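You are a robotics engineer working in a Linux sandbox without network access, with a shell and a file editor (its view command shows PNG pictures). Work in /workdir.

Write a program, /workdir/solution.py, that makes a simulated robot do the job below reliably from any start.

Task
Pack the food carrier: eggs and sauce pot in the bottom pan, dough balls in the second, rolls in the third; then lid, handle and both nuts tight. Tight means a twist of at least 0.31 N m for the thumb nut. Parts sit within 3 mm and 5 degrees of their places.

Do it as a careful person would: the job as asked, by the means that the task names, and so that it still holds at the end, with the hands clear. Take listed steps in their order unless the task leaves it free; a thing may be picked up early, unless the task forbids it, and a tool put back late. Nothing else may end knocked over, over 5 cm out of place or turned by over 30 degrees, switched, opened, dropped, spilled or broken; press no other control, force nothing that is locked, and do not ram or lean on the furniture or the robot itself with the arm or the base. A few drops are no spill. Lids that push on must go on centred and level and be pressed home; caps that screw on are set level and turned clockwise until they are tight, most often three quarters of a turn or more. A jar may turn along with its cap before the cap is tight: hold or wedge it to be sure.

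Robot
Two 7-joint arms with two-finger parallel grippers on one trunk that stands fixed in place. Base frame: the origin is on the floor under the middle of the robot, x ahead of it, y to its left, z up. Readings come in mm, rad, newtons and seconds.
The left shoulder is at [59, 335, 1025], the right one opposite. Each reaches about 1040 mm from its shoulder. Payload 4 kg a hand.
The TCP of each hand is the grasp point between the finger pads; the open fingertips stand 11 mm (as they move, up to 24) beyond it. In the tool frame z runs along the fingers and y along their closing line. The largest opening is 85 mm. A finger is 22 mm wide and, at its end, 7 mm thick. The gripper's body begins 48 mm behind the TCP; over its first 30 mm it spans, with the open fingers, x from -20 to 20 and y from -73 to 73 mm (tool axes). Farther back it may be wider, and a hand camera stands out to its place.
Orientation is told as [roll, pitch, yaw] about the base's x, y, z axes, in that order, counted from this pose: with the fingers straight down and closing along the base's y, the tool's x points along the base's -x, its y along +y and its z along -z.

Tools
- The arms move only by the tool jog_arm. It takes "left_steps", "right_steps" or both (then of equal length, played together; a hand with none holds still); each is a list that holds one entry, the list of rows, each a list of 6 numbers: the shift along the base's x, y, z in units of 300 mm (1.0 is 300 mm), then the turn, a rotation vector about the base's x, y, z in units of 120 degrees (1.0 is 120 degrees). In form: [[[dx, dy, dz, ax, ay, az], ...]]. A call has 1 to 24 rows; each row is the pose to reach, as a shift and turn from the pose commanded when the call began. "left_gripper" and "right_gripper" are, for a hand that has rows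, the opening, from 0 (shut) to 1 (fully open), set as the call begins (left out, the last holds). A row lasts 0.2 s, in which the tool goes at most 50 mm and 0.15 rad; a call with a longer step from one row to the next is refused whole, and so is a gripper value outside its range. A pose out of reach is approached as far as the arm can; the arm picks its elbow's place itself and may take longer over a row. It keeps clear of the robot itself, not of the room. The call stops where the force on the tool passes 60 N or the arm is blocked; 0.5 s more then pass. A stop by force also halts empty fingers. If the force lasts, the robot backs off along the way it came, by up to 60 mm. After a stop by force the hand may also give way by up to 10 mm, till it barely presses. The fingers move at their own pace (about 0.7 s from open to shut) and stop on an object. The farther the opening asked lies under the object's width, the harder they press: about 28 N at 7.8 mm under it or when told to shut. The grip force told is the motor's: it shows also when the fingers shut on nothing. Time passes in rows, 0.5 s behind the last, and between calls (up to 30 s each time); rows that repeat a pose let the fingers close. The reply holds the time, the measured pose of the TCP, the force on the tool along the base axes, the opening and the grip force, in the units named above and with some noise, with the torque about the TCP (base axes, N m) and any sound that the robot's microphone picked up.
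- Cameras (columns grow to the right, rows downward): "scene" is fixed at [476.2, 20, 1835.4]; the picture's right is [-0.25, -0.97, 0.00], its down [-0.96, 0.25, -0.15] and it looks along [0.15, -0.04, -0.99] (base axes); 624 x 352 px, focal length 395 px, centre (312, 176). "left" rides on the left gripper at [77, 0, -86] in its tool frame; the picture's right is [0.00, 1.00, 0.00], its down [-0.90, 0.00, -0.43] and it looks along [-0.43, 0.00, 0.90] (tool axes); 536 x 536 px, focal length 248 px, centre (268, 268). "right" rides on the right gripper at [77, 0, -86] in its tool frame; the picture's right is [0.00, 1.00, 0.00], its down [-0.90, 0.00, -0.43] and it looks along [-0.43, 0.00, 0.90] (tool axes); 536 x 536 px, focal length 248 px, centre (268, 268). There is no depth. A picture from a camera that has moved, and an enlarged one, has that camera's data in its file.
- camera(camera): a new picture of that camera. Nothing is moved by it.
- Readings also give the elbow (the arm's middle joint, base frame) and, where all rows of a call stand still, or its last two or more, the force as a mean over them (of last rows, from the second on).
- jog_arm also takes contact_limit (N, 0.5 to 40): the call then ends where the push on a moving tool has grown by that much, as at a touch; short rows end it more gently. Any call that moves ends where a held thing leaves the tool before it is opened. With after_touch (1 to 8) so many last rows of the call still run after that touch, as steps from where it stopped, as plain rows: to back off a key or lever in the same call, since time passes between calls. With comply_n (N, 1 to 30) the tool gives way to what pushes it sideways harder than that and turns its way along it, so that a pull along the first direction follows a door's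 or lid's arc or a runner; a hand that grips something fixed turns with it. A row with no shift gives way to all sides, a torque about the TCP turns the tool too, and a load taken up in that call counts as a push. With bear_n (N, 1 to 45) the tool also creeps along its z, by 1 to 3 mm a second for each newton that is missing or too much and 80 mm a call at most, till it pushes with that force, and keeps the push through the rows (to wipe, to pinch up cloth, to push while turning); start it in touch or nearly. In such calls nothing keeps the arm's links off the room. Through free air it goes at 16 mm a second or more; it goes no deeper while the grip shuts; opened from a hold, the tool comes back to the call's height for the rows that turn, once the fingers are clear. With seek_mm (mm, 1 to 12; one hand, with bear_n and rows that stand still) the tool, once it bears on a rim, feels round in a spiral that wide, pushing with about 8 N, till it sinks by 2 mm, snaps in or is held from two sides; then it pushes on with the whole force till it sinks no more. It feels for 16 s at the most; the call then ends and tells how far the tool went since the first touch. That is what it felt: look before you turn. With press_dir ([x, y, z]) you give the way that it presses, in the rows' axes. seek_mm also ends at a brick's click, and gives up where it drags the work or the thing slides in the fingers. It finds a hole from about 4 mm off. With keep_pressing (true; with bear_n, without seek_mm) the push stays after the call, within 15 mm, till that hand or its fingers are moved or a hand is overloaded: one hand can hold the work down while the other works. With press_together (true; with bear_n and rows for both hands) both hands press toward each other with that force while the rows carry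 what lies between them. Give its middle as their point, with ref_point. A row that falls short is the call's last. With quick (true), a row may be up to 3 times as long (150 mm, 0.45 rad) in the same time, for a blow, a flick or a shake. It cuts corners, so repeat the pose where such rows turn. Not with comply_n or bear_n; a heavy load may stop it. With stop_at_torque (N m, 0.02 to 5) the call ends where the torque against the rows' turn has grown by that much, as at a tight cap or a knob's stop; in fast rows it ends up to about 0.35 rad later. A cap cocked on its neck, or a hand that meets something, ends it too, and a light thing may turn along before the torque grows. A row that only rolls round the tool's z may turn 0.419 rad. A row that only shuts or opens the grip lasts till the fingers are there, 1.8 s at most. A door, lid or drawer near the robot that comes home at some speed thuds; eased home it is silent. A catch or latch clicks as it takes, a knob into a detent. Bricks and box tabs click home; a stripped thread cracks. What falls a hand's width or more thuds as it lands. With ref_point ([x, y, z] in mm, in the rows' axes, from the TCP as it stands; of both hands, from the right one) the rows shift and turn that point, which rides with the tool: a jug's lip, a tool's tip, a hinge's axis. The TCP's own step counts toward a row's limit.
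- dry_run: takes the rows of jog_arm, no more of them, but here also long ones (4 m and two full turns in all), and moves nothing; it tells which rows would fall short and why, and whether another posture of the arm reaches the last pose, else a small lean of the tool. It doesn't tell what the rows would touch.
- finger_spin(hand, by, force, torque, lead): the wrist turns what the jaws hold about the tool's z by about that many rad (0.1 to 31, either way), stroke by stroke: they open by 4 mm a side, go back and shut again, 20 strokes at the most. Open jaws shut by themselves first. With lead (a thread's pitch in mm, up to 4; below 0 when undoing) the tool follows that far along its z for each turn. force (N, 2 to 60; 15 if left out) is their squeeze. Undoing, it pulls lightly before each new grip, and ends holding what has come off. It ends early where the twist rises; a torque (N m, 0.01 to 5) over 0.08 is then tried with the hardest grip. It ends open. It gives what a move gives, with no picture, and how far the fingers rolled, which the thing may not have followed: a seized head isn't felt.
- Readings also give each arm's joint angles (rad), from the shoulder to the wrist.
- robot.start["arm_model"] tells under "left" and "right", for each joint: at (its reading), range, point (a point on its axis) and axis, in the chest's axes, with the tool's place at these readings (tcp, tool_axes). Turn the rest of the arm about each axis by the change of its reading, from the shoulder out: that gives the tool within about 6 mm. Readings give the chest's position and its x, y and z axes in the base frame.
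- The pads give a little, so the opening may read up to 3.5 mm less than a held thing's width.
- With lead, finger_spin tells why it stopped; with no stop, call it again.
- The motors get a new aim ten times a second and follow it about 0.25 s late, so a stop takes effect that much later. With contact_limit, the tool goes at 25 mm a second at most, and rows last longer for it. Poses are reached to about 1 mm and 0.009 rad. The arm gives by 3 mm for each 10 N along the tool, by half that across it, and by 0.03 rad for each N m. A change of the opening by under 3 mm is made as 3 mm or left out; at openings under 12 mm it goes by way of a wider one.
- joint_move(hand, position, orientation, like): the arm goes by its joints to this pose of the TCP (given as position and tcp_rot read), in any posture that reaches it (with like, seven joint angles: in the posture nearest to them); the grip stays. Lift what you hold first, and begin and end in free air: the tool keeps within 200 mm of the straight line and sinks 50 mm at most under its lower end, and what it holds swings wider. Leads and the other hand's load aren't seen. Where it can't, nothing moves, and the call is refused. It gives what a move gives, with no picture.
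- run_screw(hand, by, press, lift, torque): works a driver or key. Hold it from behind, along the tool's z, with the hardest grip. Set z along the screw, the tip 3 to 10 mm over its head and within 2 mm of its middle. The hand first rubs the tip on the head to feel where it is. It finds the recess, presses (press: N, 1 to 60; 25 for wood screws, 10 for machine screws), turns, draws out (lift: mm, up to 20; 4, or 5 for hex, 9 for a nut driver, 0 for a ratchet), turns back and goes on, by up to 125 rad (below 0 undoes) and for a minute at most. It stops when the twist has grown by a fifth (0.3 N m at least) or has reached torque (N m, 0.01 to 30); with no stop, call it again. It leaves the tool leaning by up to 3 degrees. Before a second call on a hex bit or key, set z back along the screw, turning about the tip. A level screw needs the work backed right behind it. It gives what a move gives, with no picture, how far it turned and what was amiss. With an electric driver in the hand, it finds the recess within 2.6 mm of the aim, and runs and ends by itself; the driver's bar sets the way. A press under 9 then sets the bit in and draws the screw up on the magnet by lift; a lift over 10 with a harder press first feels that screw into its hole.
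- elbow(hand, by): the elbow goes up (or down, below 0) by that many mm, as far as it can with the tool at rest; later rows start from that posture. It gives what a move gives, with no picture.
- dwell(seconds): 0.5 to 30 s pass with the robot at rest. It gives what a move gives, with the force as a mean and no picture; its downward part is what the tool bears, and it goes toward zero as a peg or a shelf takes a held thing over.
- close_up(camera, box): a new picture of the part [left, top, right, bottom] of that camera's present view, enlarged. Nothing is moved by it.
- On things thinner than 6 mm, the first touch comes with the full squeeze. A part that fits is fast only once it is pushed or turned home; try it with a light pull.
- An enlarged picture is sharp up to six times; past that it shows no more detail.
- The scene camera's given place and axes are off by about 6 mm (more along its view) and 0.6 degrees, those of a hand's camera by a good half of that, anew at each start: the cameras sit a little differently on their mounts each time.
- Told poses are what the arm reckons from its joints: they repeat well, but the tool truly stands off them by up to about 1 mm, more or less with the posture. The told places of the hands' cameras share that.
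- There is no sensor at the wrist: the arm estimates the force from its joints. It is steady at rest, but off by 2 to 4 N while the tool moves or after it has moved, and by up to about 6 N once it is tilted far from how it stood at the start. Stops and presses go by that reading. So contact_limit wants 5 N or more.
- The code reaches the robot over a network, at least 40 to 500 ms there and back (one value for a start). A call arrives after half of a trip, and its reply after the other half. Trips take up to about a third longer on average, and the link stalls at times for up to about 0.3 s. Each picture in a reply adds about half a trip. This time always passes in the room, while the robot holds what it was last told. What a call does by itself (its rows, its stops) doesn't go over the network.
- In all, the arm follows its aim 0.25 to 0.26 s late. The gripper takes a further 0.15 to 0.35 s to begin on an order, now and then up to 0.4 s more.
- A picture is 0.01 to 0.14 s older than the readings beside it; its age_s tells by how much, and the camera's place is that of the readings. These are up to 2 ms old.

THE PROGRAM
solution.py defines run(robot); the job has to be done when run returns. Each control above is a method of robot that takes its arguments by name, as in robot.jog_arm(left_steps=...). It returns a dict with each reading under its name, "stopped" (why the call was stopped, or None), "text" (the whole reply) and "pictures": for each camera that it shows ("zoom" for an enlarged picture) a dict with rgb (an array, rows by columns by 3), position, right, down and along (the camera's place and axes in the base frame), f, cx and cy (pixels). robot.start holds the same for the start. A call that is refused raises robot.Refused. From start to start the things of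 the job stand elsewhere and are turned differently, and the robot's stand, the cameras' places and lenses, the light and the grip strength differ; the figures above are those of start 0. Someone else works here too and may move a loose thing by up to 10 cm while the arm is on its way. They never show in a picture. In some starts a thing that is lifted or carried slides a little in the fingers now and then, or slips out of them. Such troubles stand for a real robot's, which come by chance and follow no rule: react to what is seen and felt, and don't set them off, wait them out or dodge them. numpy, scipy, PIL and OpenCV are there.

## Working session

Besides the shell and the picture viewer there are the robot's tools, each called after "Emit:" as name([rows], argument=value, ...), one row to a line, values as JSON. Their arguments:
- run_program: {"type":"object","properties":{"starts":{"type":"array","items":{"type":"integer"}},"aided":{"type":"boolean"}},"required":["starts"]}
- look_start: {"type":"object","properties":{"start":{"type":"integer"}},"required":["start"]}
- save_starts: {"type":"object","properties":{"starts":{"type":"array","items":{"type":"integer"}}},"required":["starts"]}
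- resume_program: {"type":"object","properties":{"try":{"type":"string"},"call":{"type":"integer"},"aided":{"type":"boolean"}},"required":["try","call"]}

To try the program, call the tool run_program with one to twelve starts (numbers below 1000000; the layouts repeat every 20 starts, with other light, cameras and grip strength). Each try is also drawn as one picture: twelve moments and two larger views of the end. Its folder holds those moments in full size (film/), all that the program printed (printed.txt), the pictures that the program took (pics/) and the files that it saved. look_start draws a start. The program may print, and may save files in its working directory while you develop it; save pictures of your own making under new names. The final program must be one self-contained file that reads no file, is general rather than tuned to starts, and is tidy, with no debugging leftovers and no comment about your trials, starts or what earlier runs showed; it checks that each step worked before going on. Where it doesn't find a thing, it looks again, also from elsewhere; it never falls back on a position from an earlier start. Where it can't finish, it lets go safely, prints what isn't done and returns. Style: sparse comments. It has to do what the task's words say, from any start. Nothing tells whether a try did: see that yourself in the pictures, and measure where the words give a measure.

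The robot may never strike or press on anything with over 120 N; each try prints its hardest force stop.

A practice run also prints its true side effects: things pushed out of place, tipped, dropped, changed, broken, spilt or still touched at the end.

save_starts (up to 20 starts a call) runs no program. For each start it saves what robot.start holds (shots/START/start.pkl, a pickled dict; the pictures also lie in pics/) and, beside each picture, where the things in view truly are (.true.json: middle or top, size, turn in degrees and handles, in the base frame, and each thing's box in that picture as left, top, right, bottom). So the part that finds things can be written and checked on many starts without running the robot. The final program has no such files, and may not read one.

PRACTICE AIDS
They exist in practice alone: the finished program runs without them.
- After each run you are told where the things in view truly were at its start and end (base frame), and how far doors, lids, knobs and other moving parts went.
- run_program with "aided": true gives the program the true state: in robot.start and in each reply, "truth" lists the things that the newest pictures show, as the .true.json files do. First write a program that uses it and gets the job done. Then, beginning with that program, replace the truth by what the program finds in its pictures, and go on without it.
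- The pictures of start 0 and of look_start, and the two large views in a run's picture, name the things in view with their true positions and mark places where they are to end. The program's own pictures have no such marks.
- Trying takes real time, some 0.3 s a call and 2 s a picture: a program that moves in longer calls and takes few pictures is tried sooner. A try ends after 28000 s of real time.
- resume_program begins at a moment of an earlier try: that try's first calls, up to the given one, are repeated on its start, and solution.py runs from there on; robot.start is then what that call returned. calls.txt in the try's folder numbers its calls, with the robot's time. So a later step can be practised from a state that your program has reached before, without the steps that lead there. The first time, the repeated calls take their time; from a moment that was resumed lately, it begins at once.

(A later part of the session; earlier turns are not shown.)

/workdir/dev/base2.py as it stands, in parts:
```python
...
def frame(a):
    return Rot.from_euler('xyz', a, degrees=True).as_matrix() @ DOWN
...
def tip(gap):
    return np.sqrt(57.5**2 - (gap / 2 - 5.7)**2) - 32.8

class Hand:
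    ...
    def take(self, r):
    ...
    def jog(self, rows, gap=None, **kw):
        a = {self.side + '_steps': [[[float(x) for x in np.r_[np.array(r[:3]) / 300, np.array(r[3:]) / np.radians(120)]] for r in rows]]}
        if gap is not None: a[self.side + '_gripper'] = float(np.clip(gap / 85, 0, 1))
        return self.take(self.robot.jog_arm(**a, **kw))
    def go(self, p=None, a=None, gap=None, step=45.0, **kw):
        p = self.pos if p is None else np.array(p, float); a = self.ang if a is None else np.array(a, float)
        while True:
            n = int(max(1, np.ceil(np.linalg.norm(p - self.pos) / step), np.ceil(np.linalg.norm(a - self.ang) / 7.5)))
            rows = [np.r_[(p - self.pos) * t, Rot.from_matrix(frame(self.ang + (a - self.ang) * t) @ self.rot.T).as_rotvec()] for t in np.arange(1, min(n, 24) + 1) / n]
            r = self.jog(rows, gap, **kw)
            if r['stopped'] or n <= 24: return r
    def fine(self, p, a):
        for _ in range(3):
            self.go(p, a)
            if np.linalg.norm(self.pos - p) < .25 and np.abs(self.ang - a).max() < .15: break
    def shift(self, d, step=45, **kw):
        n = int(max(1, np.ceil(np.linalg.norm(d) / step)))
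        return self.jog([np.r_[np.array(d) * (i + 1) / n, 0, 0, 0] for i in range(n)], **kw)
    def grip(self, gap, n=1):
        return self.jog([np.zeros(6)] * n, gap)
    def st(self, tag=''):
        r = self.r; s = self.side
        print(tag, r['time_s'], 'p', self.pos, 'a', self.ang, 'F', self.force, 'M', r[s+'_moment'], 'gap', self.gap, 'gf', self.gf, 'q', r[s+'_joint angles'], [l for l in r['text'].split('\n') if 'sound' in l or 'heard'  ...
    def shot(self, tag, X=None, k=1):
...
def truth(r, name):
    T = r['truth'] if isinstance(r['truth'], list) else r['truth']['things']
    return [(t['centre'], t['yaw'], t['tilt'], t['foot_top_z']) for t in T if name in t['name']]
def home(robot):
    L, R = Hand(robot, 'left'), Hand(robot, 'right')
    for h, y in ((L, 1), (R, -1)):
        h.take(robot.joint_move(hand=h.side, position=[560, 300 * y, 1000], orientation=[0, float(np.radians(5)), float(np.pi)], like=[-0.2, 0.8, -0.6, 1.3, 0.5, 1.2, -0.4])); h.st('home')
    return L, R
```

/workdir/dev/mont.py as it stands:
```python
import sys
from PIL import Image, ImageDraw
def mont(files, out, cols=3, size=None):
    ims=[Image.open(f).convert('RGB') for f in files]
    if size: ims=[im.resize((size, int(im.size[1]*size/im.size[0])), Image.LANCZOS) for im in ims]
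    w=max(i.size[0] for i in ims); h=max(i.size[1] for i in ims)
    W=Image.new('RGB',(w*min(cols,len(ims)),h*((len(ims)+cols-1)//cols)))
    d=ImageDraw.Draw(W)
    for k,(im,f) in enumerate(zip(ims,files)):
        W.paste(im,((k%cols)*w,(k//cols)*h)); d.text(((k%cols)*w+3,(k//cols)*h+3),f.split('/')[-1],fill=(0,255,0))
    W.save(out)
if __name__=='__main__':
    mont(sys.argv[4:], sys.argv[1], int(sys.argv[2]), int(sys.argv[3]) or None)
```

```bash
mkdir -p /workdir/dev/src; cd /workdir/dev/src; cat > p1_geometry.py <<'EOF'
"""Packs a three-tier food carrier with two arms. Lengths in mm, angles in degrees."""
import cv2
import numpy as np
from scipy.optimize import least_squares
from scipy.spatial.transform import Rotation

# ---------------------------------------------------------------- geometry

UP = np.array([0.0, 0.0, 1.0])
DOWN = np.diag([-1.0, 1.0, -1.0])
norm = np.linalg.norm
inv = np.linalg.inv


class Trouble(Exception):
    """A step did not work out."""


def rot(axis, angle):
    return Rotation.from_euler(axis, angle, degrees=True).as_matrix()


def way(angle):
    a = np.radians(angle)
    return np.stack([np.cos(a), np.sin(a), 0 * a], -1)


def heading(v):
    return np.degrees(np.arctan2(v[1], v[0]))


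def wrap(angle, period=360):
    return (angle + period / 2) % period - period / 2


def pose(place=(0, 0, 0), axes=np.eye(3)):
    T = np.eye(4)
    T[:3, :3], T[:3, 3] = axes, place
    return T


def upright(place, yaw):
    return pose(place, rot('z', yaw))


def aim(yaw, pitch, roll=0):
    """Tool axes of a hand that leans by pitch toward yaw."""
    return rot('z', yaw) @ rot('x', roll) @ rot('y', pitch) @ DOWN


def shifted(T, by):
    T = np.array(T, float)
    T[..., :3, 3] += by
    return T


def at_height(T, z):
    return shifted(T, (z - T[2, 3]) * UP)


def carried(T, points):
    return np.asarray(points, float) @ np.swapaxes(T[..., :3, :3], -1, -2) + T[..., None, :3, 3]


def between(A, B, share):
    turn = Rotation.from_matrix(B[:3, :3] @ A[:3, :3].T).as_rotvec()
    return pose(A[:3, 3] + share * (B[:3, 3] - A[:3, 3]),
                Rotation.from_rotvec(share * turn).as_matrix() @ A[:3, :3])


def difference(A, B):
    """Shift and rotation vector (rad) that take pose A to pose B."""
    return np.r_[B[:3, 3] - A[:3, 3], Rotation.from_matrix(B[:3, :3] @ A[:3, :3].T).as_rotvec()]


def divided(poses, step):
    """The poses after the first, with steps short enough for a row."""
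    out = []
    for A, B in zip(poses, poses[1:]):
        d = difference(A, B)
        count = int(max(1, np.ceil(norm(d[:3]) / step), np.ceil(norm(d[3:]) / 0.14)))
        out += [between(A, B, (i + 1) / count) for i in range(count)]
    return out


def ring(radius, z, count=48, centre=(0, 0)):
    return way(np.arange(count) * 360 / count) * radius + [centre[0], centre[1], z]


def line(a, b, step):
    a, b = np.asarray(a, float), np.asarray(b, float)
    return np.linspace(a, b, int(norm(b - a) / step) + 2)


EOF
cat > p2_parts.py <<'EOF'
# ---------------------------------------------------------------- the parts
# A part's frame has its origin under its middle and x along its ears, bar or length.

ROD = 83.0
ROD_TIP = 221.5
FLOOR = 8.0
BOTTOM_RIM = 65.0
PAN_HEIGHT = 58.0
NEST = 4.5
EAR_TOP = 40.0
LID_LIP = 6.0
LID_TOP = 8.5
BAR_TOP = 26.0
NUT_HEIGHT = 16.0
PITCH = 1.25

# Half length, half width and height.
FOOD = {'egg': (27.5, 21, 42), 'pot': (21, 21, 39), 'ball': (22, 22, 40), 'roll': (35.5, 27, 40)}

# Rounded prisms: middle along x, half length of the spine, radius, top, rounding of the top.
SOLIDS = {
    'egg': [(0, 6.5, 21, 42, 20)],
    'pot': [(0, 0, 21, 39, 0)],
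    'ball': [(0, 0, 22, 40, 19)],
    'roll': [(0, 8.5, 27, 40, 15)],
    'nut': [(0, 0, 15, 16, 0)],
    'lid': [(0, 0, 71, 9, 0), (0, 0, 12, 28, 0)],
    'handle': [(0, 85, 17, 26, 0), (0, 42, 7, 70, 0)],
    'pan': [(-ROD, 0, 13.5, 40, 0), (ROD, 0, 13.5, 40, 0)],
    'carrier': [(0, 26, 72, 6, 0), (-ROD, 0, 4, ROD_TIP, 0), (ROD, 0, 4, ROD_TIP, 0)],
}
WALLS = {'pan': PAN_HEIGHT, 'carrier': BOTTOM_RIM}


class Thing:
    def __init__(self, kind, T):
        self.kind, self.pose = kind, T
        self.packed = False

    @property
    def place(self):
        return self.pose[:3, 3]

    @property
    def yaw(self):
        return heading(self.pose[:3, 0])

    @property
    def height(self):
        return max([s[3] for s in SOLIDS[self.kind]] + [WALLS.get(self.kind, 0)])

    def distance(self, points):
        """Signed distance of points from the thing and from all that lies under it."""
        local = (points - self.place) @ rot('z', self.yaw)
        x, y, z = local[..., 0], local[..., 1], local[..., 2]
        parts = [(np.hypot(np.maximum(abs(x - mid) - half, 0), y) - radius, z - top, rounding)
                 for mid, half, radius, top, rounding in SOLIDS[self.kind]]
        if self.kind in WALLS:
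            parts.append((abs(np.hypot(x, y) - 69.5) - 1.5, z - WALLS[self.kind], 0))
        return np.min([np.hypot(np.maximum(a + r, 0), np.maximum(b + r, 0))
                       + np.minimum(np.maximum(a, b) + r, 0) - r for a, b, r in parts], 0)

    def hull(self):
        """Points round the thing, in its own frame."""
        points = [ring(70, z, 36) for z in (0, PAN_HEIGHT) if self.kind in WALLS]
        for mid, half, radius, top, _ in SOLIDS[self.kind]:
            points += [ring(radius, z, 16, (mid + x, 0)) for z in (0, top) for x in (-half, 0, half)]
        return np.vstack(points)


def clearance(points, things):
    """Least distance from the things, for each set of points."""
    least = np.full(points.shape[:-2], 60.0)
    low, high = points.reshape(-1, 3).min(0), points.reshape(-1, 3).max(0)
    for thing in things:
        if norm((thing.place - np.clip(thing.place, low, high))[:2]) < 160:
            least = np.minimum(least, thing.distance(points).min(-1))
    return least


# ---------------------------------------------------------------- the gripper

def fingertip(gap):
    """How far the fingertips stand beyond the TCP."""
    return np.sqrt(57.5 ** 2 - (gap / 2 - 5.7) ** 2) - 32.8


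def finger_slabs(gap):
    """One side of the gripper as convex slabs: half thickness in x, outline in y and z."""
    h, t = gap / 2, fingertip(gap)
    return [(11, [(h, t), (h + 7.5, t), (h + 7.5, t - 38), (h, t - 38)]),
            (11, [(h + 6, t - 18), (h + 13.2, t - 18), (h + 31.4, t - 48), (h + 31.4, t - 58), (h, t - 58)]),
            (19, [(h, t - 48), (h + 14, t - 48), (30, -90), (5, -90)]),
            (9, [(h + 31.4, t - 58), (62 + gap / 7, -88), (0, -95), (0, -48)])]


def hand_points(gap):
    points = []
    for half, outline in finger_slabs(gap):
        for a, b in zip(outline, outline[1:] + outline[:1]):
            points += [line((x, *a), (x, *b), 5 if half == 11 else 12) for x in (-half, half)]
    points = np.vstack(points)
    points = points[points[:, 1] > gap / 2 - 0.1]
    body = [ring(48, z, 20) for z in range(-110, -260, -25)]
    camera = [(x, y, z) for x in (60, 94) for y in (-17, 0, 17) for z in (-76, -100)]
    bar = [(77, y, z) for y in range(-48, 49, 12) for z in (-148, -178)]
    return np.vstack([points, points * [1, -1, 1], *body, camera, bar])


EOF
cd /workdir; cat > dev/t_plan.py <<'EOF'
exec(open('/workdir/dev/src/p1_geometry.py').read()); exec(open('/workdir/dev/src/p2_parts.py').read())
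import time
np.set_printoptions(suppress=True,linewidth=200,precision=1)
SH=np.array([59,-335,1025.])
print(len(hand_points(48)))
def reach(T): return 724-norm(T[...,:3,3]-309.5*T[...,:3,2]-SH,axis=-1)
# kind: closing along own x?, width, release gap, contact height, d_c, x_c
G={'egg':(90,42,47,21,6,3),'pot':(90,42,47,29,7,3),'ball':(90,40,46,20,6,3),'roll':(0,67,75,19,6,3)}
def plan(kind,things,floor,rim,want,cap=4):
    across,w,gap,hz,dc,xc=G[kind]
    g=np.arange(-46,47,2.); P=np.stack(np.meshgrid(g,g),-1).reshape(-1,2); P=P[norm(P,axis=1)<47]
    best=(-99,); hp=hand_points(gap); hp=hp[hp[:,2]>-180]
    a,b,_=FOOD[kind]
    for yaw in range(157,258,10):
        for th in range(16,34,2):
            R=aim(yaw,th); grip=pose(hz*UP-R@[-xc,0,fingertip(w)-dc],R)
            T=shifted(np.tile(grip,(len(P),1,1)),np.c_[P+[789,40],np.full(len(P),floor)])
            ok=reach(shifted(T,(rim-floor+8)*UP))>0
            if ok.sum()<5: continue
            oy=yaw+90-across
            body=carried(upright([0,0,20],oy),ring(1,0,24)*[a,b,0])[None]+np.c_[P+[789,40],np.full(len(P),floor)][:,None]
            cb=np.minimum(clearance(body,things),68-norm(body[...,:2]-[789,40],axis=-1).max(1))
            ok&=cb>-1
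            if not ok.any(): continue
            pts=carried(T[ok],hp); ch=clearance(pts,things)
            low=pts[...,2]<rim; ch=np.minimum(ch,np.where(low,68-norm(pts[...,:2]-[789,40],axis=-1),99).min(1))
            sc=np.minimum(np.minimum(ch,cb[ok]+1),cap)+.05*P[ok]@way(want)[:2]-.01*th
            i=sc.argmax()
            if sc[i]>best[0]: best=(sc[i],ch[i],cb[ok][i],P[ok][i],yaw,th,oy)
    return best
for tier,seq in enumerate((('pot','egg','egg'),('ball',)*3,('roll','roll'))):
    things=[Thing('carrier',upright([789,40,728],90))]+[Thing('pan',upright([789,40,728+60.5+53.5*k],90)) for k in range(tier)]
    floor=736 if tier==0 else 728+60.5+53.5*(tier-1)+2; rim=793+53.5*tier
    for k,kind in enumerate(seq):
        t=time.time(); b=plan(kind,things,floor,rim,[207,110,300][k],cap=4 if k<len(seq)-1 else 20); print(kind,b,time.time()-t)
        p=b[3] if kind!='roll' else 38*way(b[4])[:2]
        things.append(Thing(kind,upright([*(p+[789,40]),floor],b[6])))
EOF
python3 dev/t_plan.py
```

```text
482
pot (np.float64(4.956304326529069), np.float64(4.197129641631449), np.float64(22.0), array([-22.,  -6.]), 197, 16, 197) 29.40305757522583
egg (np.float64(5.02386134067551), np.float64(4.390249787305684), np.float64(3.070451157649586), array([16., 34.]), 237, 30, 237) 6.892866373062134
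egg (np.float64(0.3157446488784424), np.float64(-1.1302807549059963), np.float64(-0.24563492456250913), array([ 36., -20.]), 167, 32, 167) 3.395395517349243
ball (np.float64(4.294612726484909), np.float64(3.9583113644428165), np.float64(35.25505363182074), array([-10.,  -4.]), 197, 20, 197) 31.084412097930908
ball (np.float64(4.969659326342942), np.float64(4.871836490246421), np.float64(3.2734548342077296), array([18., 34.]), 237, 32, 237) 7.843295097351074
ball (np.float64(0.7232050807568629), np.float64(1.015002275208495), np.float64(-2.4868995751603507e-14), array([-10.,  -4.]), 197, 20, 197) 6.091447114944458
roll (np.float64(-2.6159283440856327), np.float64(-0.9760236627449359), np.float64(13.797080763003883), array([26.,  8.]), 197, 30, 287) 20.614386081695557
roll (np.float64(-0.7730862472475044), np.float64(-1.264262482278383), np.float64(5.616584962713745), array([24., 26.]), 227, 32, 317) 7.066540241241455
```

```bash
cd /workdir; cat dev/base2.py > solution.py; cat >> solution.py <<'EOF'

def run(robot):
    L, R = home(robot)
    a = np.array([0, 0, 90.]); gap = 75
    x = 629 - 70 - gap / 2 - 45
    L.go([x, 305, 900], a, gap=gap)
    face = 629 - 70
    for d in (15, 24, 30, 36, 42, 48, 54):
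        z = 786 - d + tip(gap)
        L.go([face - gap / 2 - 40, 305, z], a)
        want = face - gap / 2 - 3
        L.go([want, 305, z], a, step=6); L.grip(gap, 2); p = L.pos.copy()
        L.go([want - 10, 305, z], a); r = L.shot('push'); T_ = [t for t in truth(r, 'stacking') if t[0][0] < 740]
        L.go([want - 10, 305, z + 70], a); r = R.robot.camera(camera='scene'); T_ += [t for t in truth(r, 'stacking') if t[0][0] < 740]
        print(d, p, L.gap, T_, 'thick', T_[0][0][0] - 70 - p[0] - L.gap / 2)
        face = T_[0][0][0] - 70
        if face > 600: 
            pass
    L.go([500, 305, 950], a)
    for N, th in (([674, -345, 728.], 25), ([764, -345, 728.], 25)):
        a = np.array([0, th, 180.]); T = frame(a)
        p = np.array(N) + 19 * UP - T @ [-3, 0, tip(67) - 6]
        R.go(p + 150 * UP, a, gap=85); r = R.shot('roll'); print(truth(r, 'roll'))
        R.fine(p + 45 * UP, a); r = R.shot('roll'); print(truth(r, 'roll'))
        R.shift([0, 0, -45], step=5, contact_limit=5); R.st('down'); R.shot('roll')
        for g in (75, 72, 69, 66, 63, 60):
            R.grip(g - .05 * (75 - g)); R.st(f'ask {g}')
            if R.gf > (3 if N[0] < 700 else 5.5): break
        R.shift([0, 0, 40], step=10); R.st('lifted'); r = R.shot('roll'); print(truth(r, 'roll'))
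        R.shift([0, 0, -39], step=10); R.grip(80); R.shift([0, 0, 60]); r = R.shot('roll'); print(truth(r, 'roll'))
EOF
```

```text
(no output)
```

Emit:
run_program(starts=[0], aided=true)

```text
start 0: the program ran to its end; ended at 144 s after 90 calls; force stops 0; side effects: none; picture: runs/016_start0/film.png
truly, at the start (base frame, mm): stacking pan middle [629.0, 305.0, 757.0], turned -90.0 degrees; stacking pan middle [799.0, 305.0, 757.0], turned -90.0 degrees; boiled egg middle [594.0, -113.0, 748.0], turned -88.0 degrees; boiled egg middle [594.0, -198.0, 748.0], turned -88.0 degrees; sauce pot middle [594.0, -280.0, 747.0], turned -90.0 degrees; dough ball middle [678.0, -107.0, 745.0], turned -84.0 degrees; dough ball middle [678.0, -182.0, 745.0], turned -84.0 degrees; dough ball middle [678.0, -257.0, 745.0], turned -84.0 degrees; knotted roll middle [674.0, -345.0, 748.0], turned -90.0 degrees; knotted roll middle [764.0, -345.0, 748.0], turned -90.0 degrees; carrier lid middle [804.0, -175.0, 742.0], turned -90.0 degrees; carrier handle middle [744.0, 450.0, 763.0], turned 0.0 degrees; thumb nut middle [614.0, 140.0, 736.0], turned -90.0 degrees; thumb nut middle [614.0, 75.0, 736.0], turned -90.0 degrees; carrier parts board middle [714.0, 40.0, 725.0], turned -90.0 degrees; bottom pan middle [789.0, 40.0, 839.0], turned -90.0 degrees
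truly, at the end (base frame, mm): stacking pan middle [739.0, 309.0, 757.0], turned -85.0 degrees; stacking pan middle [878.0, 304.0, 757.0], turned -95.0 degrees; boiled egg middle [594.0, -113.0, 748.0], turned -88.0 degrees; boiled egg middle [594.0, -198.0, 748.0], turned -88.0 degrees; sauce pot middle [594.0, -280.0, 747.0], turned -90.0 degrees; dough ball middle [678.0, -107.0, 745.0], turned -84.0 degrees; dough ball middle [678.0, -182.0, 745.0], turned -84.0 degrees; dough ball middle [678.0, -257.0, 745.0], turned -84.0 degrees; knotted roll middle [677.0, -344.0, 748.0], turned -90.0 degrees; knotted roll middle [766.0, -345.0, 748.0], turned -89.0 degrees; carrier lid middle [804.0, -175.0, 742.0], turned -90.0 degrees; carrier handle middle [744.0, 450.0, 763.0], turned 0.0 degrees; thumb nut middle [614.0, 140.0, 736.0], turned -90.0 degrees; thumb nut middle [614.0, 75.0, 736.0], turned -90.0 degrees; bottom pan middle [789.0, 40.0, 839.0], turned -90.0 degrees; carrier parts board middle [714.0, 40.0, 725.0], turned -90.0 degrees
7, -0.218, 1.724, 0.803, 0.188, -0.698] []
   STOP stopped in row 1 (right hand): the held thing left the tool; the commanded pose is now the measured one
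lifted 104.9 p [ 672.4 -344.   765.4] a [  0.    24.81 179.98] F [-0.1 -1.  -1.6] M [0.12, -0.07, 0.0] gap 69.1 gf 0.2 q [-0.182, 0.848, -0.234, 1.724, 0.798, 0.206, -0.689] []
[([675.0, -345.0, 756.0], -90.0, 0, [735.0, 776.0]), ([764.0, -345.0, 748.0], -90.0, 0, [728.0, 768.0])]
[([677.0, -344.0, 748.0], -90.0, 0, [728.0, 768.0]), ([764.0, -345.0, 748.0], -90.0, 0, [728.0, 768.0])]
[([677.0, -344.0, 748.0], -90.0, 0, [728.0, 768.0]), ([764.0, -345.0, 748.0], -90.0, 0, [728.0, 768.0])]
[([677.0, -344.0, 748.0], -90.0, 0, [728.0, 768.0]), ([764.0, -345.0, 748.0], -90.0, 0, [728.0, 768.0])]
down 122.8 p [ 761.4 -344.3  757.6] a [  0.52  25.21 180.09] F [-1.  -1.  -1.4] M [0.22, -0.35, -0.04] gap 85.2 gf 0.0 q [-0.218, 1.018, -0.368, 1.374, 0.737, 0.426, -0.536] []
ask 75 125.1 p [ 761.5 -344.7  758. ] a [  0.52  25.21 180.09] F [-1.1 -1.  -1.4] M [0.22, -0.35, -0.06] gap 75.1 gf 0.1 q [-0.218, 1.016, -0.368, 1.374, 0.737, 0.426, -0.536] []
ask 72 126.7 p [ 761.5 -344.8  758. ] a [  0.52  25.21 180.09] F [-0.9 -1.1 -1.4] M [0.22, -0.33, -0.06] gap 72.5 gf 0.0 q [-0.218, 1.016, -0.368, 1.374, 0.737, 0.426, -0.536] []
ask 69 128.6 p [ 761.6 -345.5  758.7] a [  0.    25.38 180.44] F [-0.6 -0.9 -1.1] M [0.08, -0.35, -0.02] gap 67.7 gf 1.3 q [-0.232, 1.018, -0.38, 1.377, 0.735, 0.421, -0.522] []
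   STOP stopped in row 1 (right hand): the held thing left the tool; the commanded pose is now the measured one
ask 66 131.2 p [ 761.3 -344.8  757.4] a [ -0.23  24.92 180.32] F [-0.2 -1.  -1.7] M [0.15, -0.13, -0.04] gap 66.0 gf 0.5 q [-0.236, 1.023, -0.391, 1.368, 0.73, 0.433, -0.511] []
ask 63 133.5 p [ 761.1 -344.8  757.2] a [ -0.11  25.1  180.32] F [ 0.6 -1.   1. ] M [0.12, -0.14, -0.04] gap 63.1 gf 2.9 q [-0.234, 1.021, -0.386, 1.372, 0.731, 0.426, -0.517] []
ask 60 135.3 p [ 760.4 -344.8  756.9] a [ -0.11  25.1  180.32] F [-0.6 -0.9  1.8] M [0.12, -0.12, -0.04] gap 60.7 gf 4.4 q [-0.234, 1.021, -0.384, 1.375, 0.731, 0.424, -0.517] []
lifted 137.1 p [ 760.1 -344.5  796.1] a [ -0.11  25.1  180.32] F [-0.3 -0.1 -2.2] M [0.0, -0.13, -0.1] gap 60.7 gf 2.9 q [-0.257, 0.963, -0.431, 1.365, 0.695, 0.501, -0.475] []
[([677.0, -344.0, 748.0], -90.0, 0, [728.0, 768.0]), ([765.0, -345.0, 787.0], -89.0, 0, [767.0, 807.0])]
[([677.0, -344.0, 748.0], -90.0, 0, [728.0, 768.0]), ([766.0, -345.0, 748.0], -89.0, 0, [728.0, 768.0])]
```

```bash
cd /workdir; sed 's/ q \[.*//; s/\.0\([],)]\)/\1/g' runs/016_start0/printed.txt | cut -c1-190 | head -24; cd runs/016_start0/pics; ls *right.png; python3 ../../../dev/mont.py /workdir/tmp/m1.png 3 0 $(ls *right.png | sed -n '2,4p;9,10p;11p')
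```

```text
home 8.8 p [560.1 300.3 999.9] a [  0.     5.1  179.98] F [ 1.7  0.9 -1.9] M [-0.31, 0.25, 0.3] gap 85.2 gf 0.0
home 17.9 p [ 560.3 -300.3  999.6] a [  0.     4.87 179.98] F [-0.4 -0.6 -0.7] M [0.01, 0.06, -0.11] gap 85.2 gf 0.1
15 [519.2 304.4 786.6] 75.1 [([640, 304, 757], -89, 0, [728, 786]), ([640, 304, 757], -89, 0, [728, 786])] thick 13.249999999999957
24 [528.9 305.4 776.6] 75.1 [([650, 305, 757], -89, 0, [728, 786]), ([650, 305, 757], -89, 0, [728, 786])] thick 13.550000000000026
30 [539.7 305.1 771.3] 75.1 [([660, 305, 757], -89, 0, [728, 786]), ([660, 305, 757], -89, 0, [728, 786])] thick 12.749999999999957
36 [549.4 305.1 765.6] 75.1 [([671, 305, 757], -88, 0, [728, 786]), ([671, 305, 757], -88, 0, [728, 786])] thick 14.050000000000026
42 [561.6 305.4 760.6] 75.1 [([686, 305, 757], -88, 0, [728, 786]), ([686, 305, 757], -88, 0, [728, 786])] thick 16.84999999999998
48 [574.8 305.  753.3] 75.1 [([712, 306, 757], -87, 0, [728, 786]), ([712, 306, 757], -87, 0, [728, 786])] thick 29.65000000000005
54 [601.4 305.5 747.4] 75.1 [([739, 309, 757], -85, 0, [728, 786]), ([739, 309, 757], -85, 0, [728, 786])] thick 30.050000000000026
[([674, -345, 748], -90, 0, [728, 768]), ([764, -345, 748], -90, 0, [728, 768])]
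[([674, -345, 748], -90, 0, [728, 768]), ([764, -345, 748], -90, 0, [728, 768])]
down 98.1 p [ 672.5 -344.6  758.1] a [ -0.11  24.69 180.02] F [-0.4 -1.2 -1.6] M [0.34, -0.1, -0.05] gap 85.2 gf 0.0
ask 75 100.5 p [ 672.5 -344.6  758.1] a [ -0.11  24.69 180.02] F [-0.2 -1.1 -1.6] M [0.32, -0.07, -0.07] gap 75.1 gf 0.1
ask 72 102.2 p [ 672.5 -344.6  758.1] a [ -0.11  24.69 180.02] F [-0.2 -1.1 -1.8] M [0.32, -0.1, -0.06] gap 72.0 gf 0.0
ask 69 103.8 p [ 673.1 -344.8  760.5] a [ -0.11  24.92 180.02] F [-1.4 -0.9  2.8] M [0.15, -0.13, -0.04] gap 61.7 gf 5.9
   STOP stopped in row 1 (right hand): the held thing left the tool; the commanded pose is now the measured one
lifted 104.9 p [ 672.4 -344.   765.4] a [  0.    24.81 179.98] F [-0.1 -1.  -1.6] M [0.12, -0.07, 0] gap 69.1 gf 0.2
[([675, -345, 756], -90, 0, [735, 776]), ([764, -345, 748], -90, 0, [728, 768])]
[([677, -344, 748], -90, 0, [728, 768]), ([764, -345, 748], -90, 0, [728, 768])]
[([677, -344, 748], -90, 0, [728, 768]), ([764, -345, 748], -90, 0, [728, 768])]
[([677, -344, 748], -90, 0, [728, 768]), ([764, -345, 748], -90, 0, [728, 768])]
down 122.8 p [ 761.4 -344.3  757.6] a [  0.52  25.21 180.09] F [-1.  -1.  -1.4] M [0.22, -0.35, -0.04] gap 85.2 gf 0.0
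ask 75 125.1 p [ 761.5 -344.7  758. ] a [  0.52  25.21 180.09] F [-1.1 -1.  -1.4] M [0.22, -0.35, -0.06] gap 75.1 gf 0.1
ask 72 126.7 p [ 761.5 -344.8  758. ] a [  0.52  25.21 180.09] F [-0.9 -1.1 -1.4] M [0.22, -0.33, -0.06] gap 72.5 gf 0.0
000_right.png
065_right.png
070_right.png
073_right.png
079_right.png
084_right.png
086_right.png
091_right.png
093_right.png
103_right.png
108_right.png
```

View /workdir/tmp/m1.png

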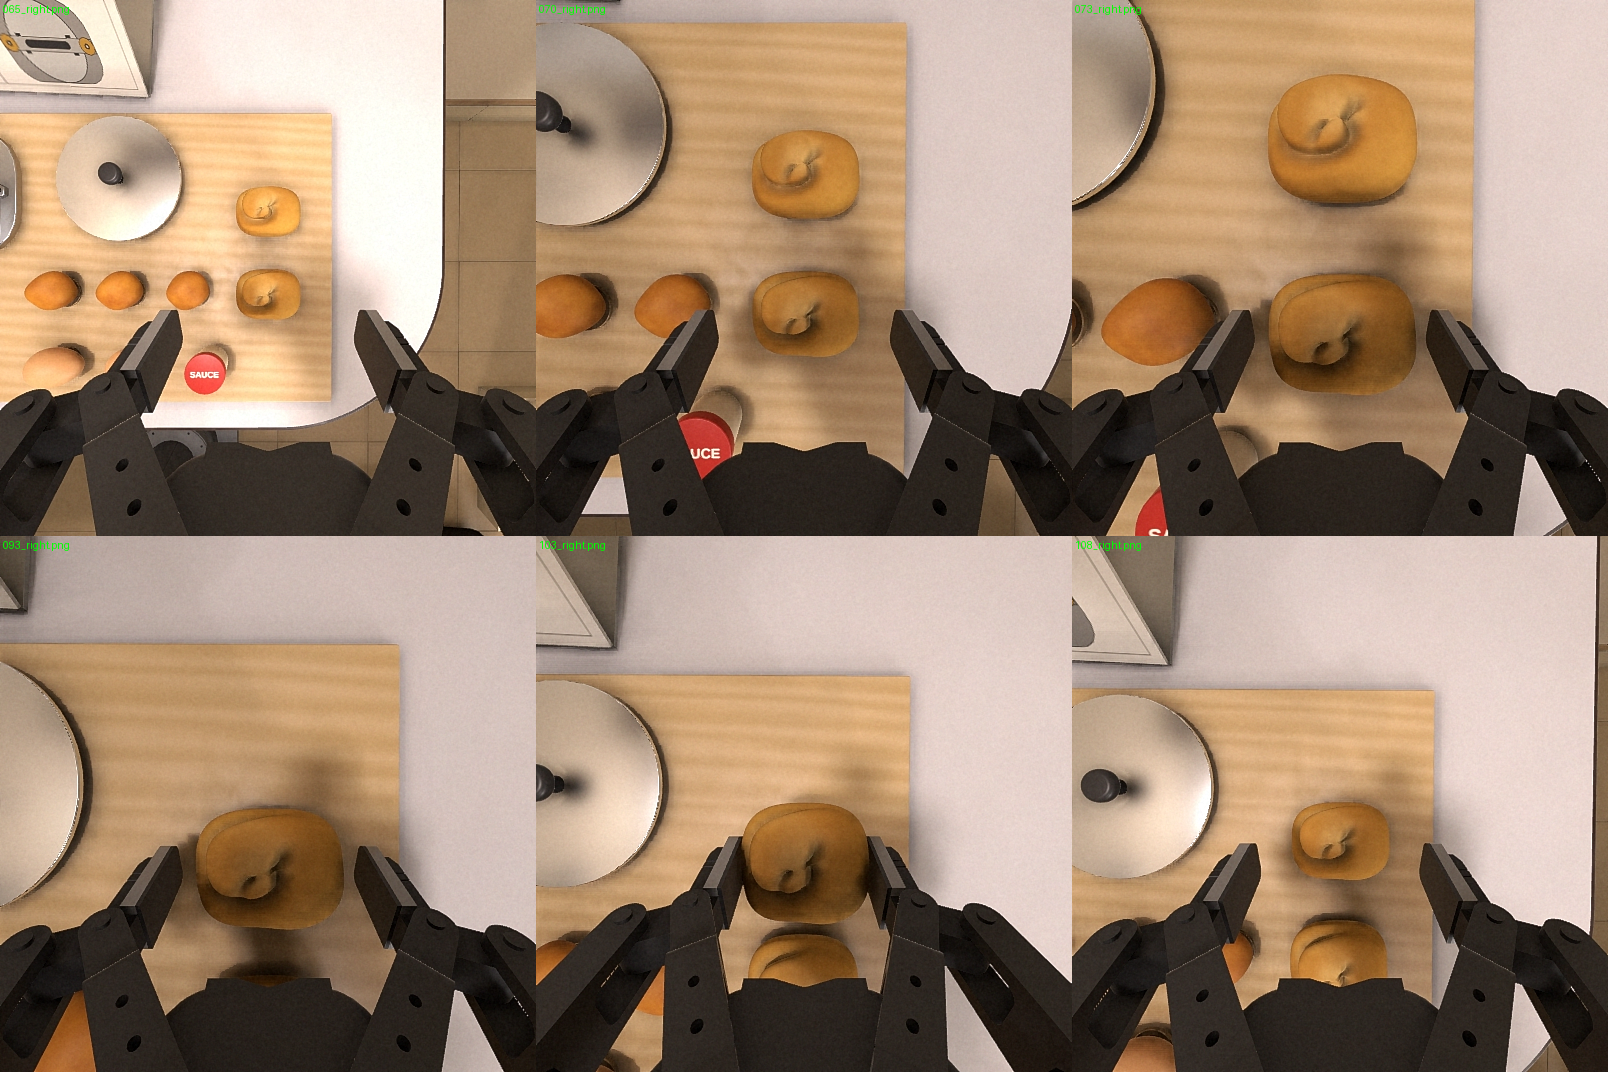

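```bash
cd /workdir; cat dev/base2.py > solution.py; cat >> solution.py <<'EOF'

def trial(R, name, near, hz, w, opening, ask, yaw):
    a = np.array([0, 25, yaw]); T = frame(a)
    r = R.shot('x'); N = np.array(min(truth(r, name), key=lambda t: np.linalg.norm(np.array(t[0][:2]) - near))[0]); N[2] = 728
    p = N + hz * UP - T @ [-3, 0, tip(w) - 6]
    R.go(p + 45 * UP, a, gap=opening); R.go(p + 10 * UP, a, step=12); R.go(p, a)
    out = []
    R.jog([[0, 0, .05, 0, 0, 0]], ask); out.append((R.gap, R.gf))
    for _ in range(3):
        R.take(R.robot.dwell(seconds=.5)); out.append((R.gap, R.gf))
    fz = R.force[2]
    R.shift([0, 0, 30], step=10); out.append((R.gap, R.gf))
    R.take(R.robot.dwell(seconds=2)); out.append((R.gap, R.gf))
    r = R.shot('x'); t = min(truth(r, name), key=lambda t: np.linalg.norm(np.array(t[0][:2]) - near))
    print(name, 'h', hz, 'ask', ask, out, 'fz', fz, t[0], t[2], flush=True)
    R.shift([0, 0, -29], step=10); R.grip(opening); R.shift([0, 0, 45])

def run(robot):
    R = Hand(robot, 'right')
    R.take(robot.joint_move(hand='right', position=[640, -300, 900], orientation=[0, .43, float(np.pi)], like=[-0.2, 0.8, -0.6, 1.3, 0.5, 1.2, -0.4]))
    for hz in (19, 14):
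        for ask in (66, 64, 62, 60):
            trial(R, 'roll', [674, -345], hz, 65, 82, ask, 180.)
    R.go([660, -180, 860])
    for hz in (20, 16):
        for ask in (39, 37, 35):
            trial(R, 'dough', [678, -182], hz, 40, 56, ask, 250.)
EOF
```

```text
(no output)
```

Emit:
run_program(starts=[0,7], aided=true)

```text
start 0: the program ran to its end; ended at 308 s after 198 calls; force stops 0; side effects: none; picture: runs/017_start0/film.png
truly, at the start (base frame, mm): stacking pan middle [629.0, 305.0, 757.0], turned -90.0 degrees; stacking pan middle [799.0, 305.0, 757.0], turned -90.0 degrees; boiled egg middle [594.0, -113.0, 748.0], turned -88.0 degrees; boiled egg middle [594.0, -198.0, 748.0], turned -88.0 degrees; sauce pot middle [594.0, -280.0, 747.0], turned -90.0 degrees; dough ball middle [678.0, -107.0, 745.0], turned -84.0 degrees; dough ball middle [678.0, -182.0, 745.0], turned -84.0 degrees; dough ball middle [678.0, -257.0, 745.0], turned -84.0 degrees; knotted roll middle [674.0, -345.0, 748.0], turned -90.0 degrees; knotted roll middle [764.0, -345.0, 748.0], turned -90.0 degrees; carrier lid middle [804.0, -175.0, 742.0], turned -90.0 degrees; carrier handle middle [744.0, 450.0, 763.0], turned 0.0 degrees; thumb nut middle [614.0, 140.0, 736.0], turned -90.0 degrees; thumb nut middle [614.0, 75.0, 736.0], turned -90.0 degrees; carrier parts board middle [714.0, 40.0, 725.0], turned -90.0 degrees; bottom pan middle [789.0, 40.0, 839.0], turned -90.0 degrees
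truly, at the end (base frame, mm): stacking pan middle [629.0, 305.0, 757.0], turned -90.0 degrees; stacking pan middle [799.0, 305.0, 757.0], turned -90.0 degrees; boiled egg middle [594.0, -113.0, 748.0], turned -88.0 degrees; boiled egg middle [594.0, -198.0, 748.0], turned -88.0 degrees; sauce pot middle [594.0, -280.0, 747.0], turned -90.0 degrees; dough ball middle [678.0, -107.0, 745.0], turned -84.0 degrees; dough ball middle [684.0, -183.0, 747.0], turned -94.0 degrees; dough ball middle [678.0, -257.0, 745.0], turned -84.0 degrees; knotted roll middle [681.0, -344.0, 748.0], turned -91.0 degrees; knotted roll middle [764.0, -345.0, 748.0], turned -90.0 degrees; carrier lid middle [804.0, -175.0, 742.0], turned -90.0 degrees; carrier handle middle [744.0, 450.0, 763.0], turned 0.0 degrees; thumb nut middle [614.0, 140.0, 736.0], turned -90.0 degrees; thumb nut middle [614.0, 75.0, 736.0], turned -90.0 degrees; carrier parts board middle [714.0, 40.0, 725.0], turned -90.0 degrees; bottom pan middle [789.0, 40.0, 839.0], turned -90.0 degrees
roll h 19 ask 66 [(66.7, 1.4), (66.7, 0.5), (66.7, 1.3), (66.7, 1.2), (66.7, 0.9), (66.7, 1.4)] fz -1.1 [674.0, -345.0, 778.0] 0
   STOP stopped in row 1 (right hand): the held thing left the tool; the commanded pose is now the measured one
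roll h 19 ask 64 [(65.5, 2.0), (65.3, 1.2), (65.3, 1.3), (65.3, 1.3), (65.3, 1.5), (65.3, 1.3)] fz -1.5 [675.0, -345.0, 755.0] 0
roll h 19 ask 62 [(64.1, 2.9), (56.9, 9.4), (63.1, 1.7), (63.1, 1.1), (63.1, 1.9), (63.1, 1.5)] fz -2.3 [677.0, -345.0, 779.0] 0
roll h 19 ask 60 [(61.2, 3.4), (61.2, 3.5), (61.2, 2.6), (61.2, 3.0), (61.2, 2.6), (61.2, 2.4)] fz 1.2 [678.0, -346.0, 777.0] 0
roll h 14 ask 66 [(65.5, 1.6), (65.5, 0.9), (65.5, 1.1), (65.5, 0.5), (65.5, 0.4), (65.5, 0.6)] fz -0.1 [678.0, -345.0, 777.0] 0
roll h 14 ask 64 [(64.8, 1.5), (64.8, 1.3), (64.8, 1.6), (64.8, 1.8), (64.8, 1.2), (64.8, 0.5)] fz -1.6 [679.0, -345.0, 778.0] 0
   STOP stopped in row 1 (right hand): the held thing left the tool; the commanded pose is now the measured one
roll h 14 ask 62 [(63.6, 2.3), (63.1, 1.4), (63.1, 2.0), (63.1, 1.0), (63.1, 0.8), (63.1, 1.1)] fz -1.2 [679.0, -344.0, 756.0] 0
roll h 14 ask 60 [(61.9, 3.4), (69.6, 0.1), (61.9, 2.9), (61.9, 3.1), (61.7, 1.5), (61.7, 2.1)] fz 1.6 [682.0, -344.0, 777.0] 0
dough h 20 ask 39 [(40.3, 2.8), (40.3, 2.0), (40.3, 1.8), (40.3, 2.1), (40.3, 2.1), (40.3, 2.0)] fz 1.5 [679.0, -182.0, 775.0] 18
dough h 20 ask 37 [(38.9, 3.8), (38.9, 3.4), (38.9, 3.5), (38.4, 3.0), (38.4, 3.1), (38.4, 3.4)] fz 2.5 [680.0, -182.0, 775.0] 17
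dough h 20 ask 35 [(36.7, 4.7), (37.2, 5.5), (36.7, 5.8), (36.7, 5.1), (36.7, 5.3), (36.7, 5.0)] fz 0.9 [680.0, -182.0, 775.0] 17
dough h 16 ask 39 [(40.3, 1.9), (40.1, 1.6), (40.1, 2.1), (40.1, 1.9), (39.6, 0.1), (38.9, 0.0)] fz 0.0 [682.0, -183.0, 746.0] 26
   STOP stopped in row 1 (right hand): the held thing left the tool; the commanded pose is now the measured one
dough h 16 ask 37 [(37.7, 2.2), (37.7, 1.6), (37.7, 1.4), (37.7, 1.5), (37.7, 1.3), (37.7, 1.2)] fz 1.5 [682.0, -183.0, 776.0] 26
dough h 16 ask 35 [(36.5, 2.3), (36.0, 1.2), (36.0, 2.3), (36.0, 2.0), (36.0, 1.7), (36.0, 1.5)] fz 0.1 [684.0, -183.0, 776.0] 26

start 7: the program ran to its end; ended at 216 s after 198 calls; force stops 0; side effects: none; picture: runs/017_start7/film.png
truly, at the start (base frame, mm): stacking pan middle [629.0, 305.0, 757.0], turned -90.0 degrees; stacking pan middle [799.0, 305.0, 757.0], turned -90.0 degrees; boiled egg middle [594.0, -113.0, 748.0], turned -88.0 degrees; boiled egg middle [594.0, -198.0, 748.0], turned -88.0 degrees; sauce pot middle [594.0, -280.0, 747.0], turned -90.0 degrees; dough ball middle [678.0, -107.0, 745.0], turned -84.0 degrees; dough ball middle [678.0, -182.0, 745.0], turned -84.0 degrees; dough ball middle [678.0, -257.0, 745.0], turned -84.0 degrees; knotted roll middle [674.0, -345.0, 748.0], turned -90.0 degrees; knotted roll middle [764.0, -345.0, 748.0], turned -90.0 degrees; carrier lid middle [804.0, -175.0, 742.0], turned -90.0 degrees; carrier handle middle [744.0, 450.0, 763.0], turned 0.0 degrees; thumb nut middle [614.0, 140.0, 736.0], turned -90.0 degrees; thumb nut middle [614.0, 75.0, 736.0], turned -90.0 degrees; carrier parts board middle [714.0, 40.0, 725.0], turned -90.0 degrees; bottom pan middle [789.0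, 40.0, 839.0], turned -90.0 degrees
truly, at the end (base frame, mm): stacking pan middle [629.0, 305.0, 757.0], turned -90.0 degrees; stacking pan middle [799.0, 305.0, 757.0], turned -90.0 degrees; boiled egg middle [594.0, -113.0, 748.0], turned -88.0 degrees; boiled egg middle [594.0, -198.0, 748.0], turned -88.0 degrees; sauce pot middle [594.0, -280.0, 747.0], turned -90.0 degrees; dough ball middle [678.0, -107.0, 745.0], turned -84.0 degrees; dough ball middle [677.0, -181.0, 745.0], turned -83.0 degrees; dough ball middle [678.0, -257.0, 745.0], turned -84.0 degrees; knotted roll middle [671.0, -353.0, 747.0], turned -94.0 degrees; knotted roll middle [764.0, -345.0, 748.0], turned -90.0 degrees; carrier lid middle [804.0, -175.0, 742.0], turned -90.0 degrees; carrier handle middle [744.0, 450.0, 763.0], turned 0.0 degrees; thumb nut middle [614.0, 140.0, 736.0], turned -90.0 degrees; thumb nut middle [614.0, 75.0, 736.0], turned -90.0 degrees; carrier parts board middle [714.0, 40.0, 725.0], turned -90.0 degrees; bottom pan middle [789.0, 40.0, 839.0], turned -90.0 degrees
roll h 19 ask 66 [(66.8, 1.4), (66.8, 0.9), (66.8, 0.7), (66.8, 0.9), (66.8, 0.5), (66.8, 0.5)] fz 0.9 [675.0, -345.0, 778.0] 0
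   STOP stopped in row 3 (right hand): the held thing left the tool; the commanded pose is now the measured one
roll h 19 ask 64 [(65.2, 2.0), (65.2, 1.6), (65.2, 1.2), (65.2, 2.0), (64.0, 0.0), (64.0, 0.1)] fz 1.3 [671.0, -334.0, 748.0] 0
roll h 19 ask 62 [(63.2, 3.2), (63.6, 3.1), (63.6, 3.0), (63.6, 2.4), (63.2, 1.5), (63.2, 2.6)] fz 1.9 [670.0, -343.0, 776.0] 0
roll h 19 ask 60 [(61.2, 3.8), (61.2, 3.6), (61.2, 3.4), (61.2, 3.4), (61.2, 3.7), (61.2, 3.5)] fz 2.5 [671.0, -345.0, 775.0] 0
roll h 14 ask 66 [(66.4, 1.5), (66.4, 1.5), (66.4, 1.3), (66.4, 1.2), (66.4, 0.7), (66.4, 0.7)] fz 0.2 [671.0, -345.0, 777.0] 1
roll h 14 ask 64 [(64.8, 2.1), (64.8, 1.9), (64.8, 1.8), (64.8, 1.9), (64.8, 1.3), (64.8, 1.2)] fz 0.6 [671.0, -347.0, 776.0] 1
roll h 14 ask 62 [(63.6, 2.5), (63.6, 2.9), (63.6, 2.8), (63.6, 3.1), (63.2, 1.7), (63.2, 1.7)] fz 2.5 [671.0, -349.0, 776.0] 0
roll h 14 ask 60 [(61.6, 2.9), (61.6, 3.6), (61.6, 3.8), (61.6, 3.8), (61.2, 2.5), (61.2, 2.4)] fz 2.8 [671.0, -353.0, 775.0] 0
dough h 20 ask 39 [(39.6, 3.4), (39.6, 2.7), (39.6, 2.7), (39.6, 2.7), (39.6, 2.7), (39.6, 3.1)] fz -0.1 [677.0, -182.0, 775.0] 19
dough h 20 ask 37 [(38.8, 3.9), (38.8, 4.1), (38.8, 3.1), (38.8, 4.2), (38.8, 3.8), (38.8, 3.8)] fz 0.6 [678.0, -182.0, 775.0] 19
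dough h 20 ask 35 [(37.6, 5.1), (37.6, 5.0), (37.6, 5.8), (37.6, 5.4), (37.6, 5.2), (37.6, 5.3)] fz 0.7 [678.0, -181.0, 775.0] 19
dough h 16 ask 39 [(40.0, 3.1), (40.0, 2.3), (40.0, 2.0), (40.0, 2.8), (40.0, 2.5), (40.0, 2.2)] fz 2.0 [677.0, -181.0, 775.0] 18
dough h 16 ask 37 [(39.2, 3.7), (39.2, 3.3), (39.2, 3.6), (39.2, 3.7), (39.2, 3.9), (39.2, 3.0)] fz 0.1 [677.0, -181.0, 774.0] 18
dough h 16 ask 35 [(37.6, 5.0), (37.6, 5.6), (37.6, 5.5), (37.6, 5.0), (37.6, 5.1), (37.6, 4.7)] fz 1.4 [677.0, -180.0, 774.0] 19
```

```bash
cd /workdir; python3 - <<'EOF'
s=open('dev/src/p2_parts.py').read()
a=s.index('def finger_slabs'); 
s=s[:a]+'''def finger_slabs(gap):
    """One side of the gripper as slabs: half thickness in x, outline in y and z."""
    h, t = gap / 2, fingertip(gap)
    return [(11, [(h, t - 48), (h, t), (h + 7.5, t), (h + 13.3, t - 13), (h + 13.3, t - 39)]),
            (11, [(h + 13.3, t - 39), (h + 31, t - 48), (h + 31, t - 60), (62 + gap / 7, -88), (0, -95), (0, -48)]),
            (19, [(h, t - 48), (h + 14, t - 48), (30, -90), (5, -90)])]


def hand_points(gap):
    points = np.vstack([line((x, *a), (x, *b), step)
                        for (half, outline), step in zip(finger_slabs(gap), (7, 7, 20)) for x in (-half, half)
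                        for a, b in zip(outline[:4], outline[1:5])])
    points = np.unique(points.round(3), axis=0)
    body = [ring(48, z, 18) for z in (-110, -150, -190, -230)]
    camera = [(x, y, z) for x in (60, 94) for y in (-17, 0, 17) for z in (-76, -100)]
    bar = [(77, y, z) for y in range(-48, 49, 16) for z in (-148, -178)]
    return np.vstack([points, points * [1, -1, 1], *body, camera, bar])


'''
open('dev/src/p2_parts.py','w').write(s)
EOF
cat > dev/t_plan.py <<'EOF'
exec(open('/workdir/dev/src/p1_geometry.py').read()); exec(open('/workdir/dev/src/p2_parts.py').read())
import time
np.set_printoptions(suppress=True,linewidth=200,precision=1)
SH=np.array([59,-335,1025.])
print(len(hand_points(48)))
def reach(T): return 724-norm(T[...,:3,3]-309.5*T[...,:3,2]-SH,axis=-1)
G={'egg':(90,42,47,21,6,3,4),'pot':(90,42,47,29,7,3,1),'ball':(90,40,46,19,6,3,8),'roll':(0,62,72,17,6,1,10)}
def plan(kind,things,floor,rim,want,cap=4):
    across,w,gap,hz,dc,xc,drop=G[kind]
    g=np.arange(-45,47,3.); P=np.stack(np.meshgrid(g,g),-1).reshape(-1,2); P=P[norm(P,axis=1)<47]
    best=(-99,); hp=hand_points(gap); hp=hp[hp[:,2]>-180]
    a,b,_=FOOD[kind]
    for yaw in range(157,258,10):
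        for th in (18,22,26,30):
            R=aim(yaw,th); grip=pose((hz+drop)*UP-R@[-xc,0,fingertip(w)-dc],R)
            T=shifted(np.tile(grip,(len(P),1,1)),np.c_[P+[789,40],np.full(len(P),floor)])
            ok=reach(shifted(T,(rim-floor+8-drop)*UP))>0
            if ok.sum()<5: continue
            oy=yaw+90-across
            body=carried(upright([0,0,20],oy),np.vstack([ring(1,0,24),[[0,0,0]]])*[a,b,0])[None]+np.c_[P+[789,40],np.full(len(P),floor)][:,None]
            cb=np.minimum(clearance(body,things),68-norm(body[...,:2]-[789,40],axis=-1).max(1))
            ok&=cb>-1
            if not ok.any(): continue
            pts=carried(T[ok],hp); ch=clearance(pts,things)
            low=pts[...,2]<rim; ch=np.minimum(ch,np.where(low,68-norm(pts[...,:2]-[789,40],axis=-1),99).min(1))
            sc=np.minimum(np.minimum(ch,cb[ok]+1),cap)+.1*P[ok]@way(want)[:2]-.01*th
            i=sc.argmax()
            if sc[i]>best[0]: best=(sc[i],ch[i],cb[ok][i],P[ok][i],yaw,th,oy)
    return best
for tier,seq in enumerate((('pot','egg','egg'),('ball',)*3,('roll','roll'))):
    things=[Thing('carrier',upright([789,40,728],90))]+[Thing('pan',upright([789,40,728+60.5+53.5*k],90)) for k in range(tier)]
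    floor=736 if tier==0 else 728+60.5+53.5*(tier-1)+2; rim=793+53.5*tier
    for k,kind in enumerate(seq):
        t=time.time(); b=plan(kind,things,floor,rim,[207,100,300][k],cap=3 if k<len(seq)-1 else 20); print(kind,np.array(b[:3]),b[3:],round(time.time()-t,1))
        p=b[3] if kind!='roll' else 38*way(b[4])[:2]
        things.append(Thing(kind,upright([*(p+[789,40]),floor],b[6])))
EOF
python3 dev/t_plan.py
```

```text
290
pot [ 6.3  3.1 11.9] (array([-33., -12.]), 197, 18, 197) 2.8
egg [5.9 2.9 8.3] (array([ 3., 33.]), 237, 26, 237) 1.5
egg [4.9 2.2 8.3] (array([ 27., -18.]), 167, 30, 167) 1.1
ball [ 6.2  3.6 12.5] (array([-30., -15.]), 207, 18, 207) 4.8
ball [ 5.9  4.1 12.9] (array([ 3., 33.]), 237, 30, 237) 1.6
ball [5.3 2.6 9.8] (array([ 33., -15.]), 177, 30, 177) 0.9
roll [ 4.7  3.1 21.9] (array([-18.,  -6.]), 197, 22, 287) 2.7
roll [6.5 4.8 9.1] (array([21., 24.]), 227, 30, 317) 0.6
```

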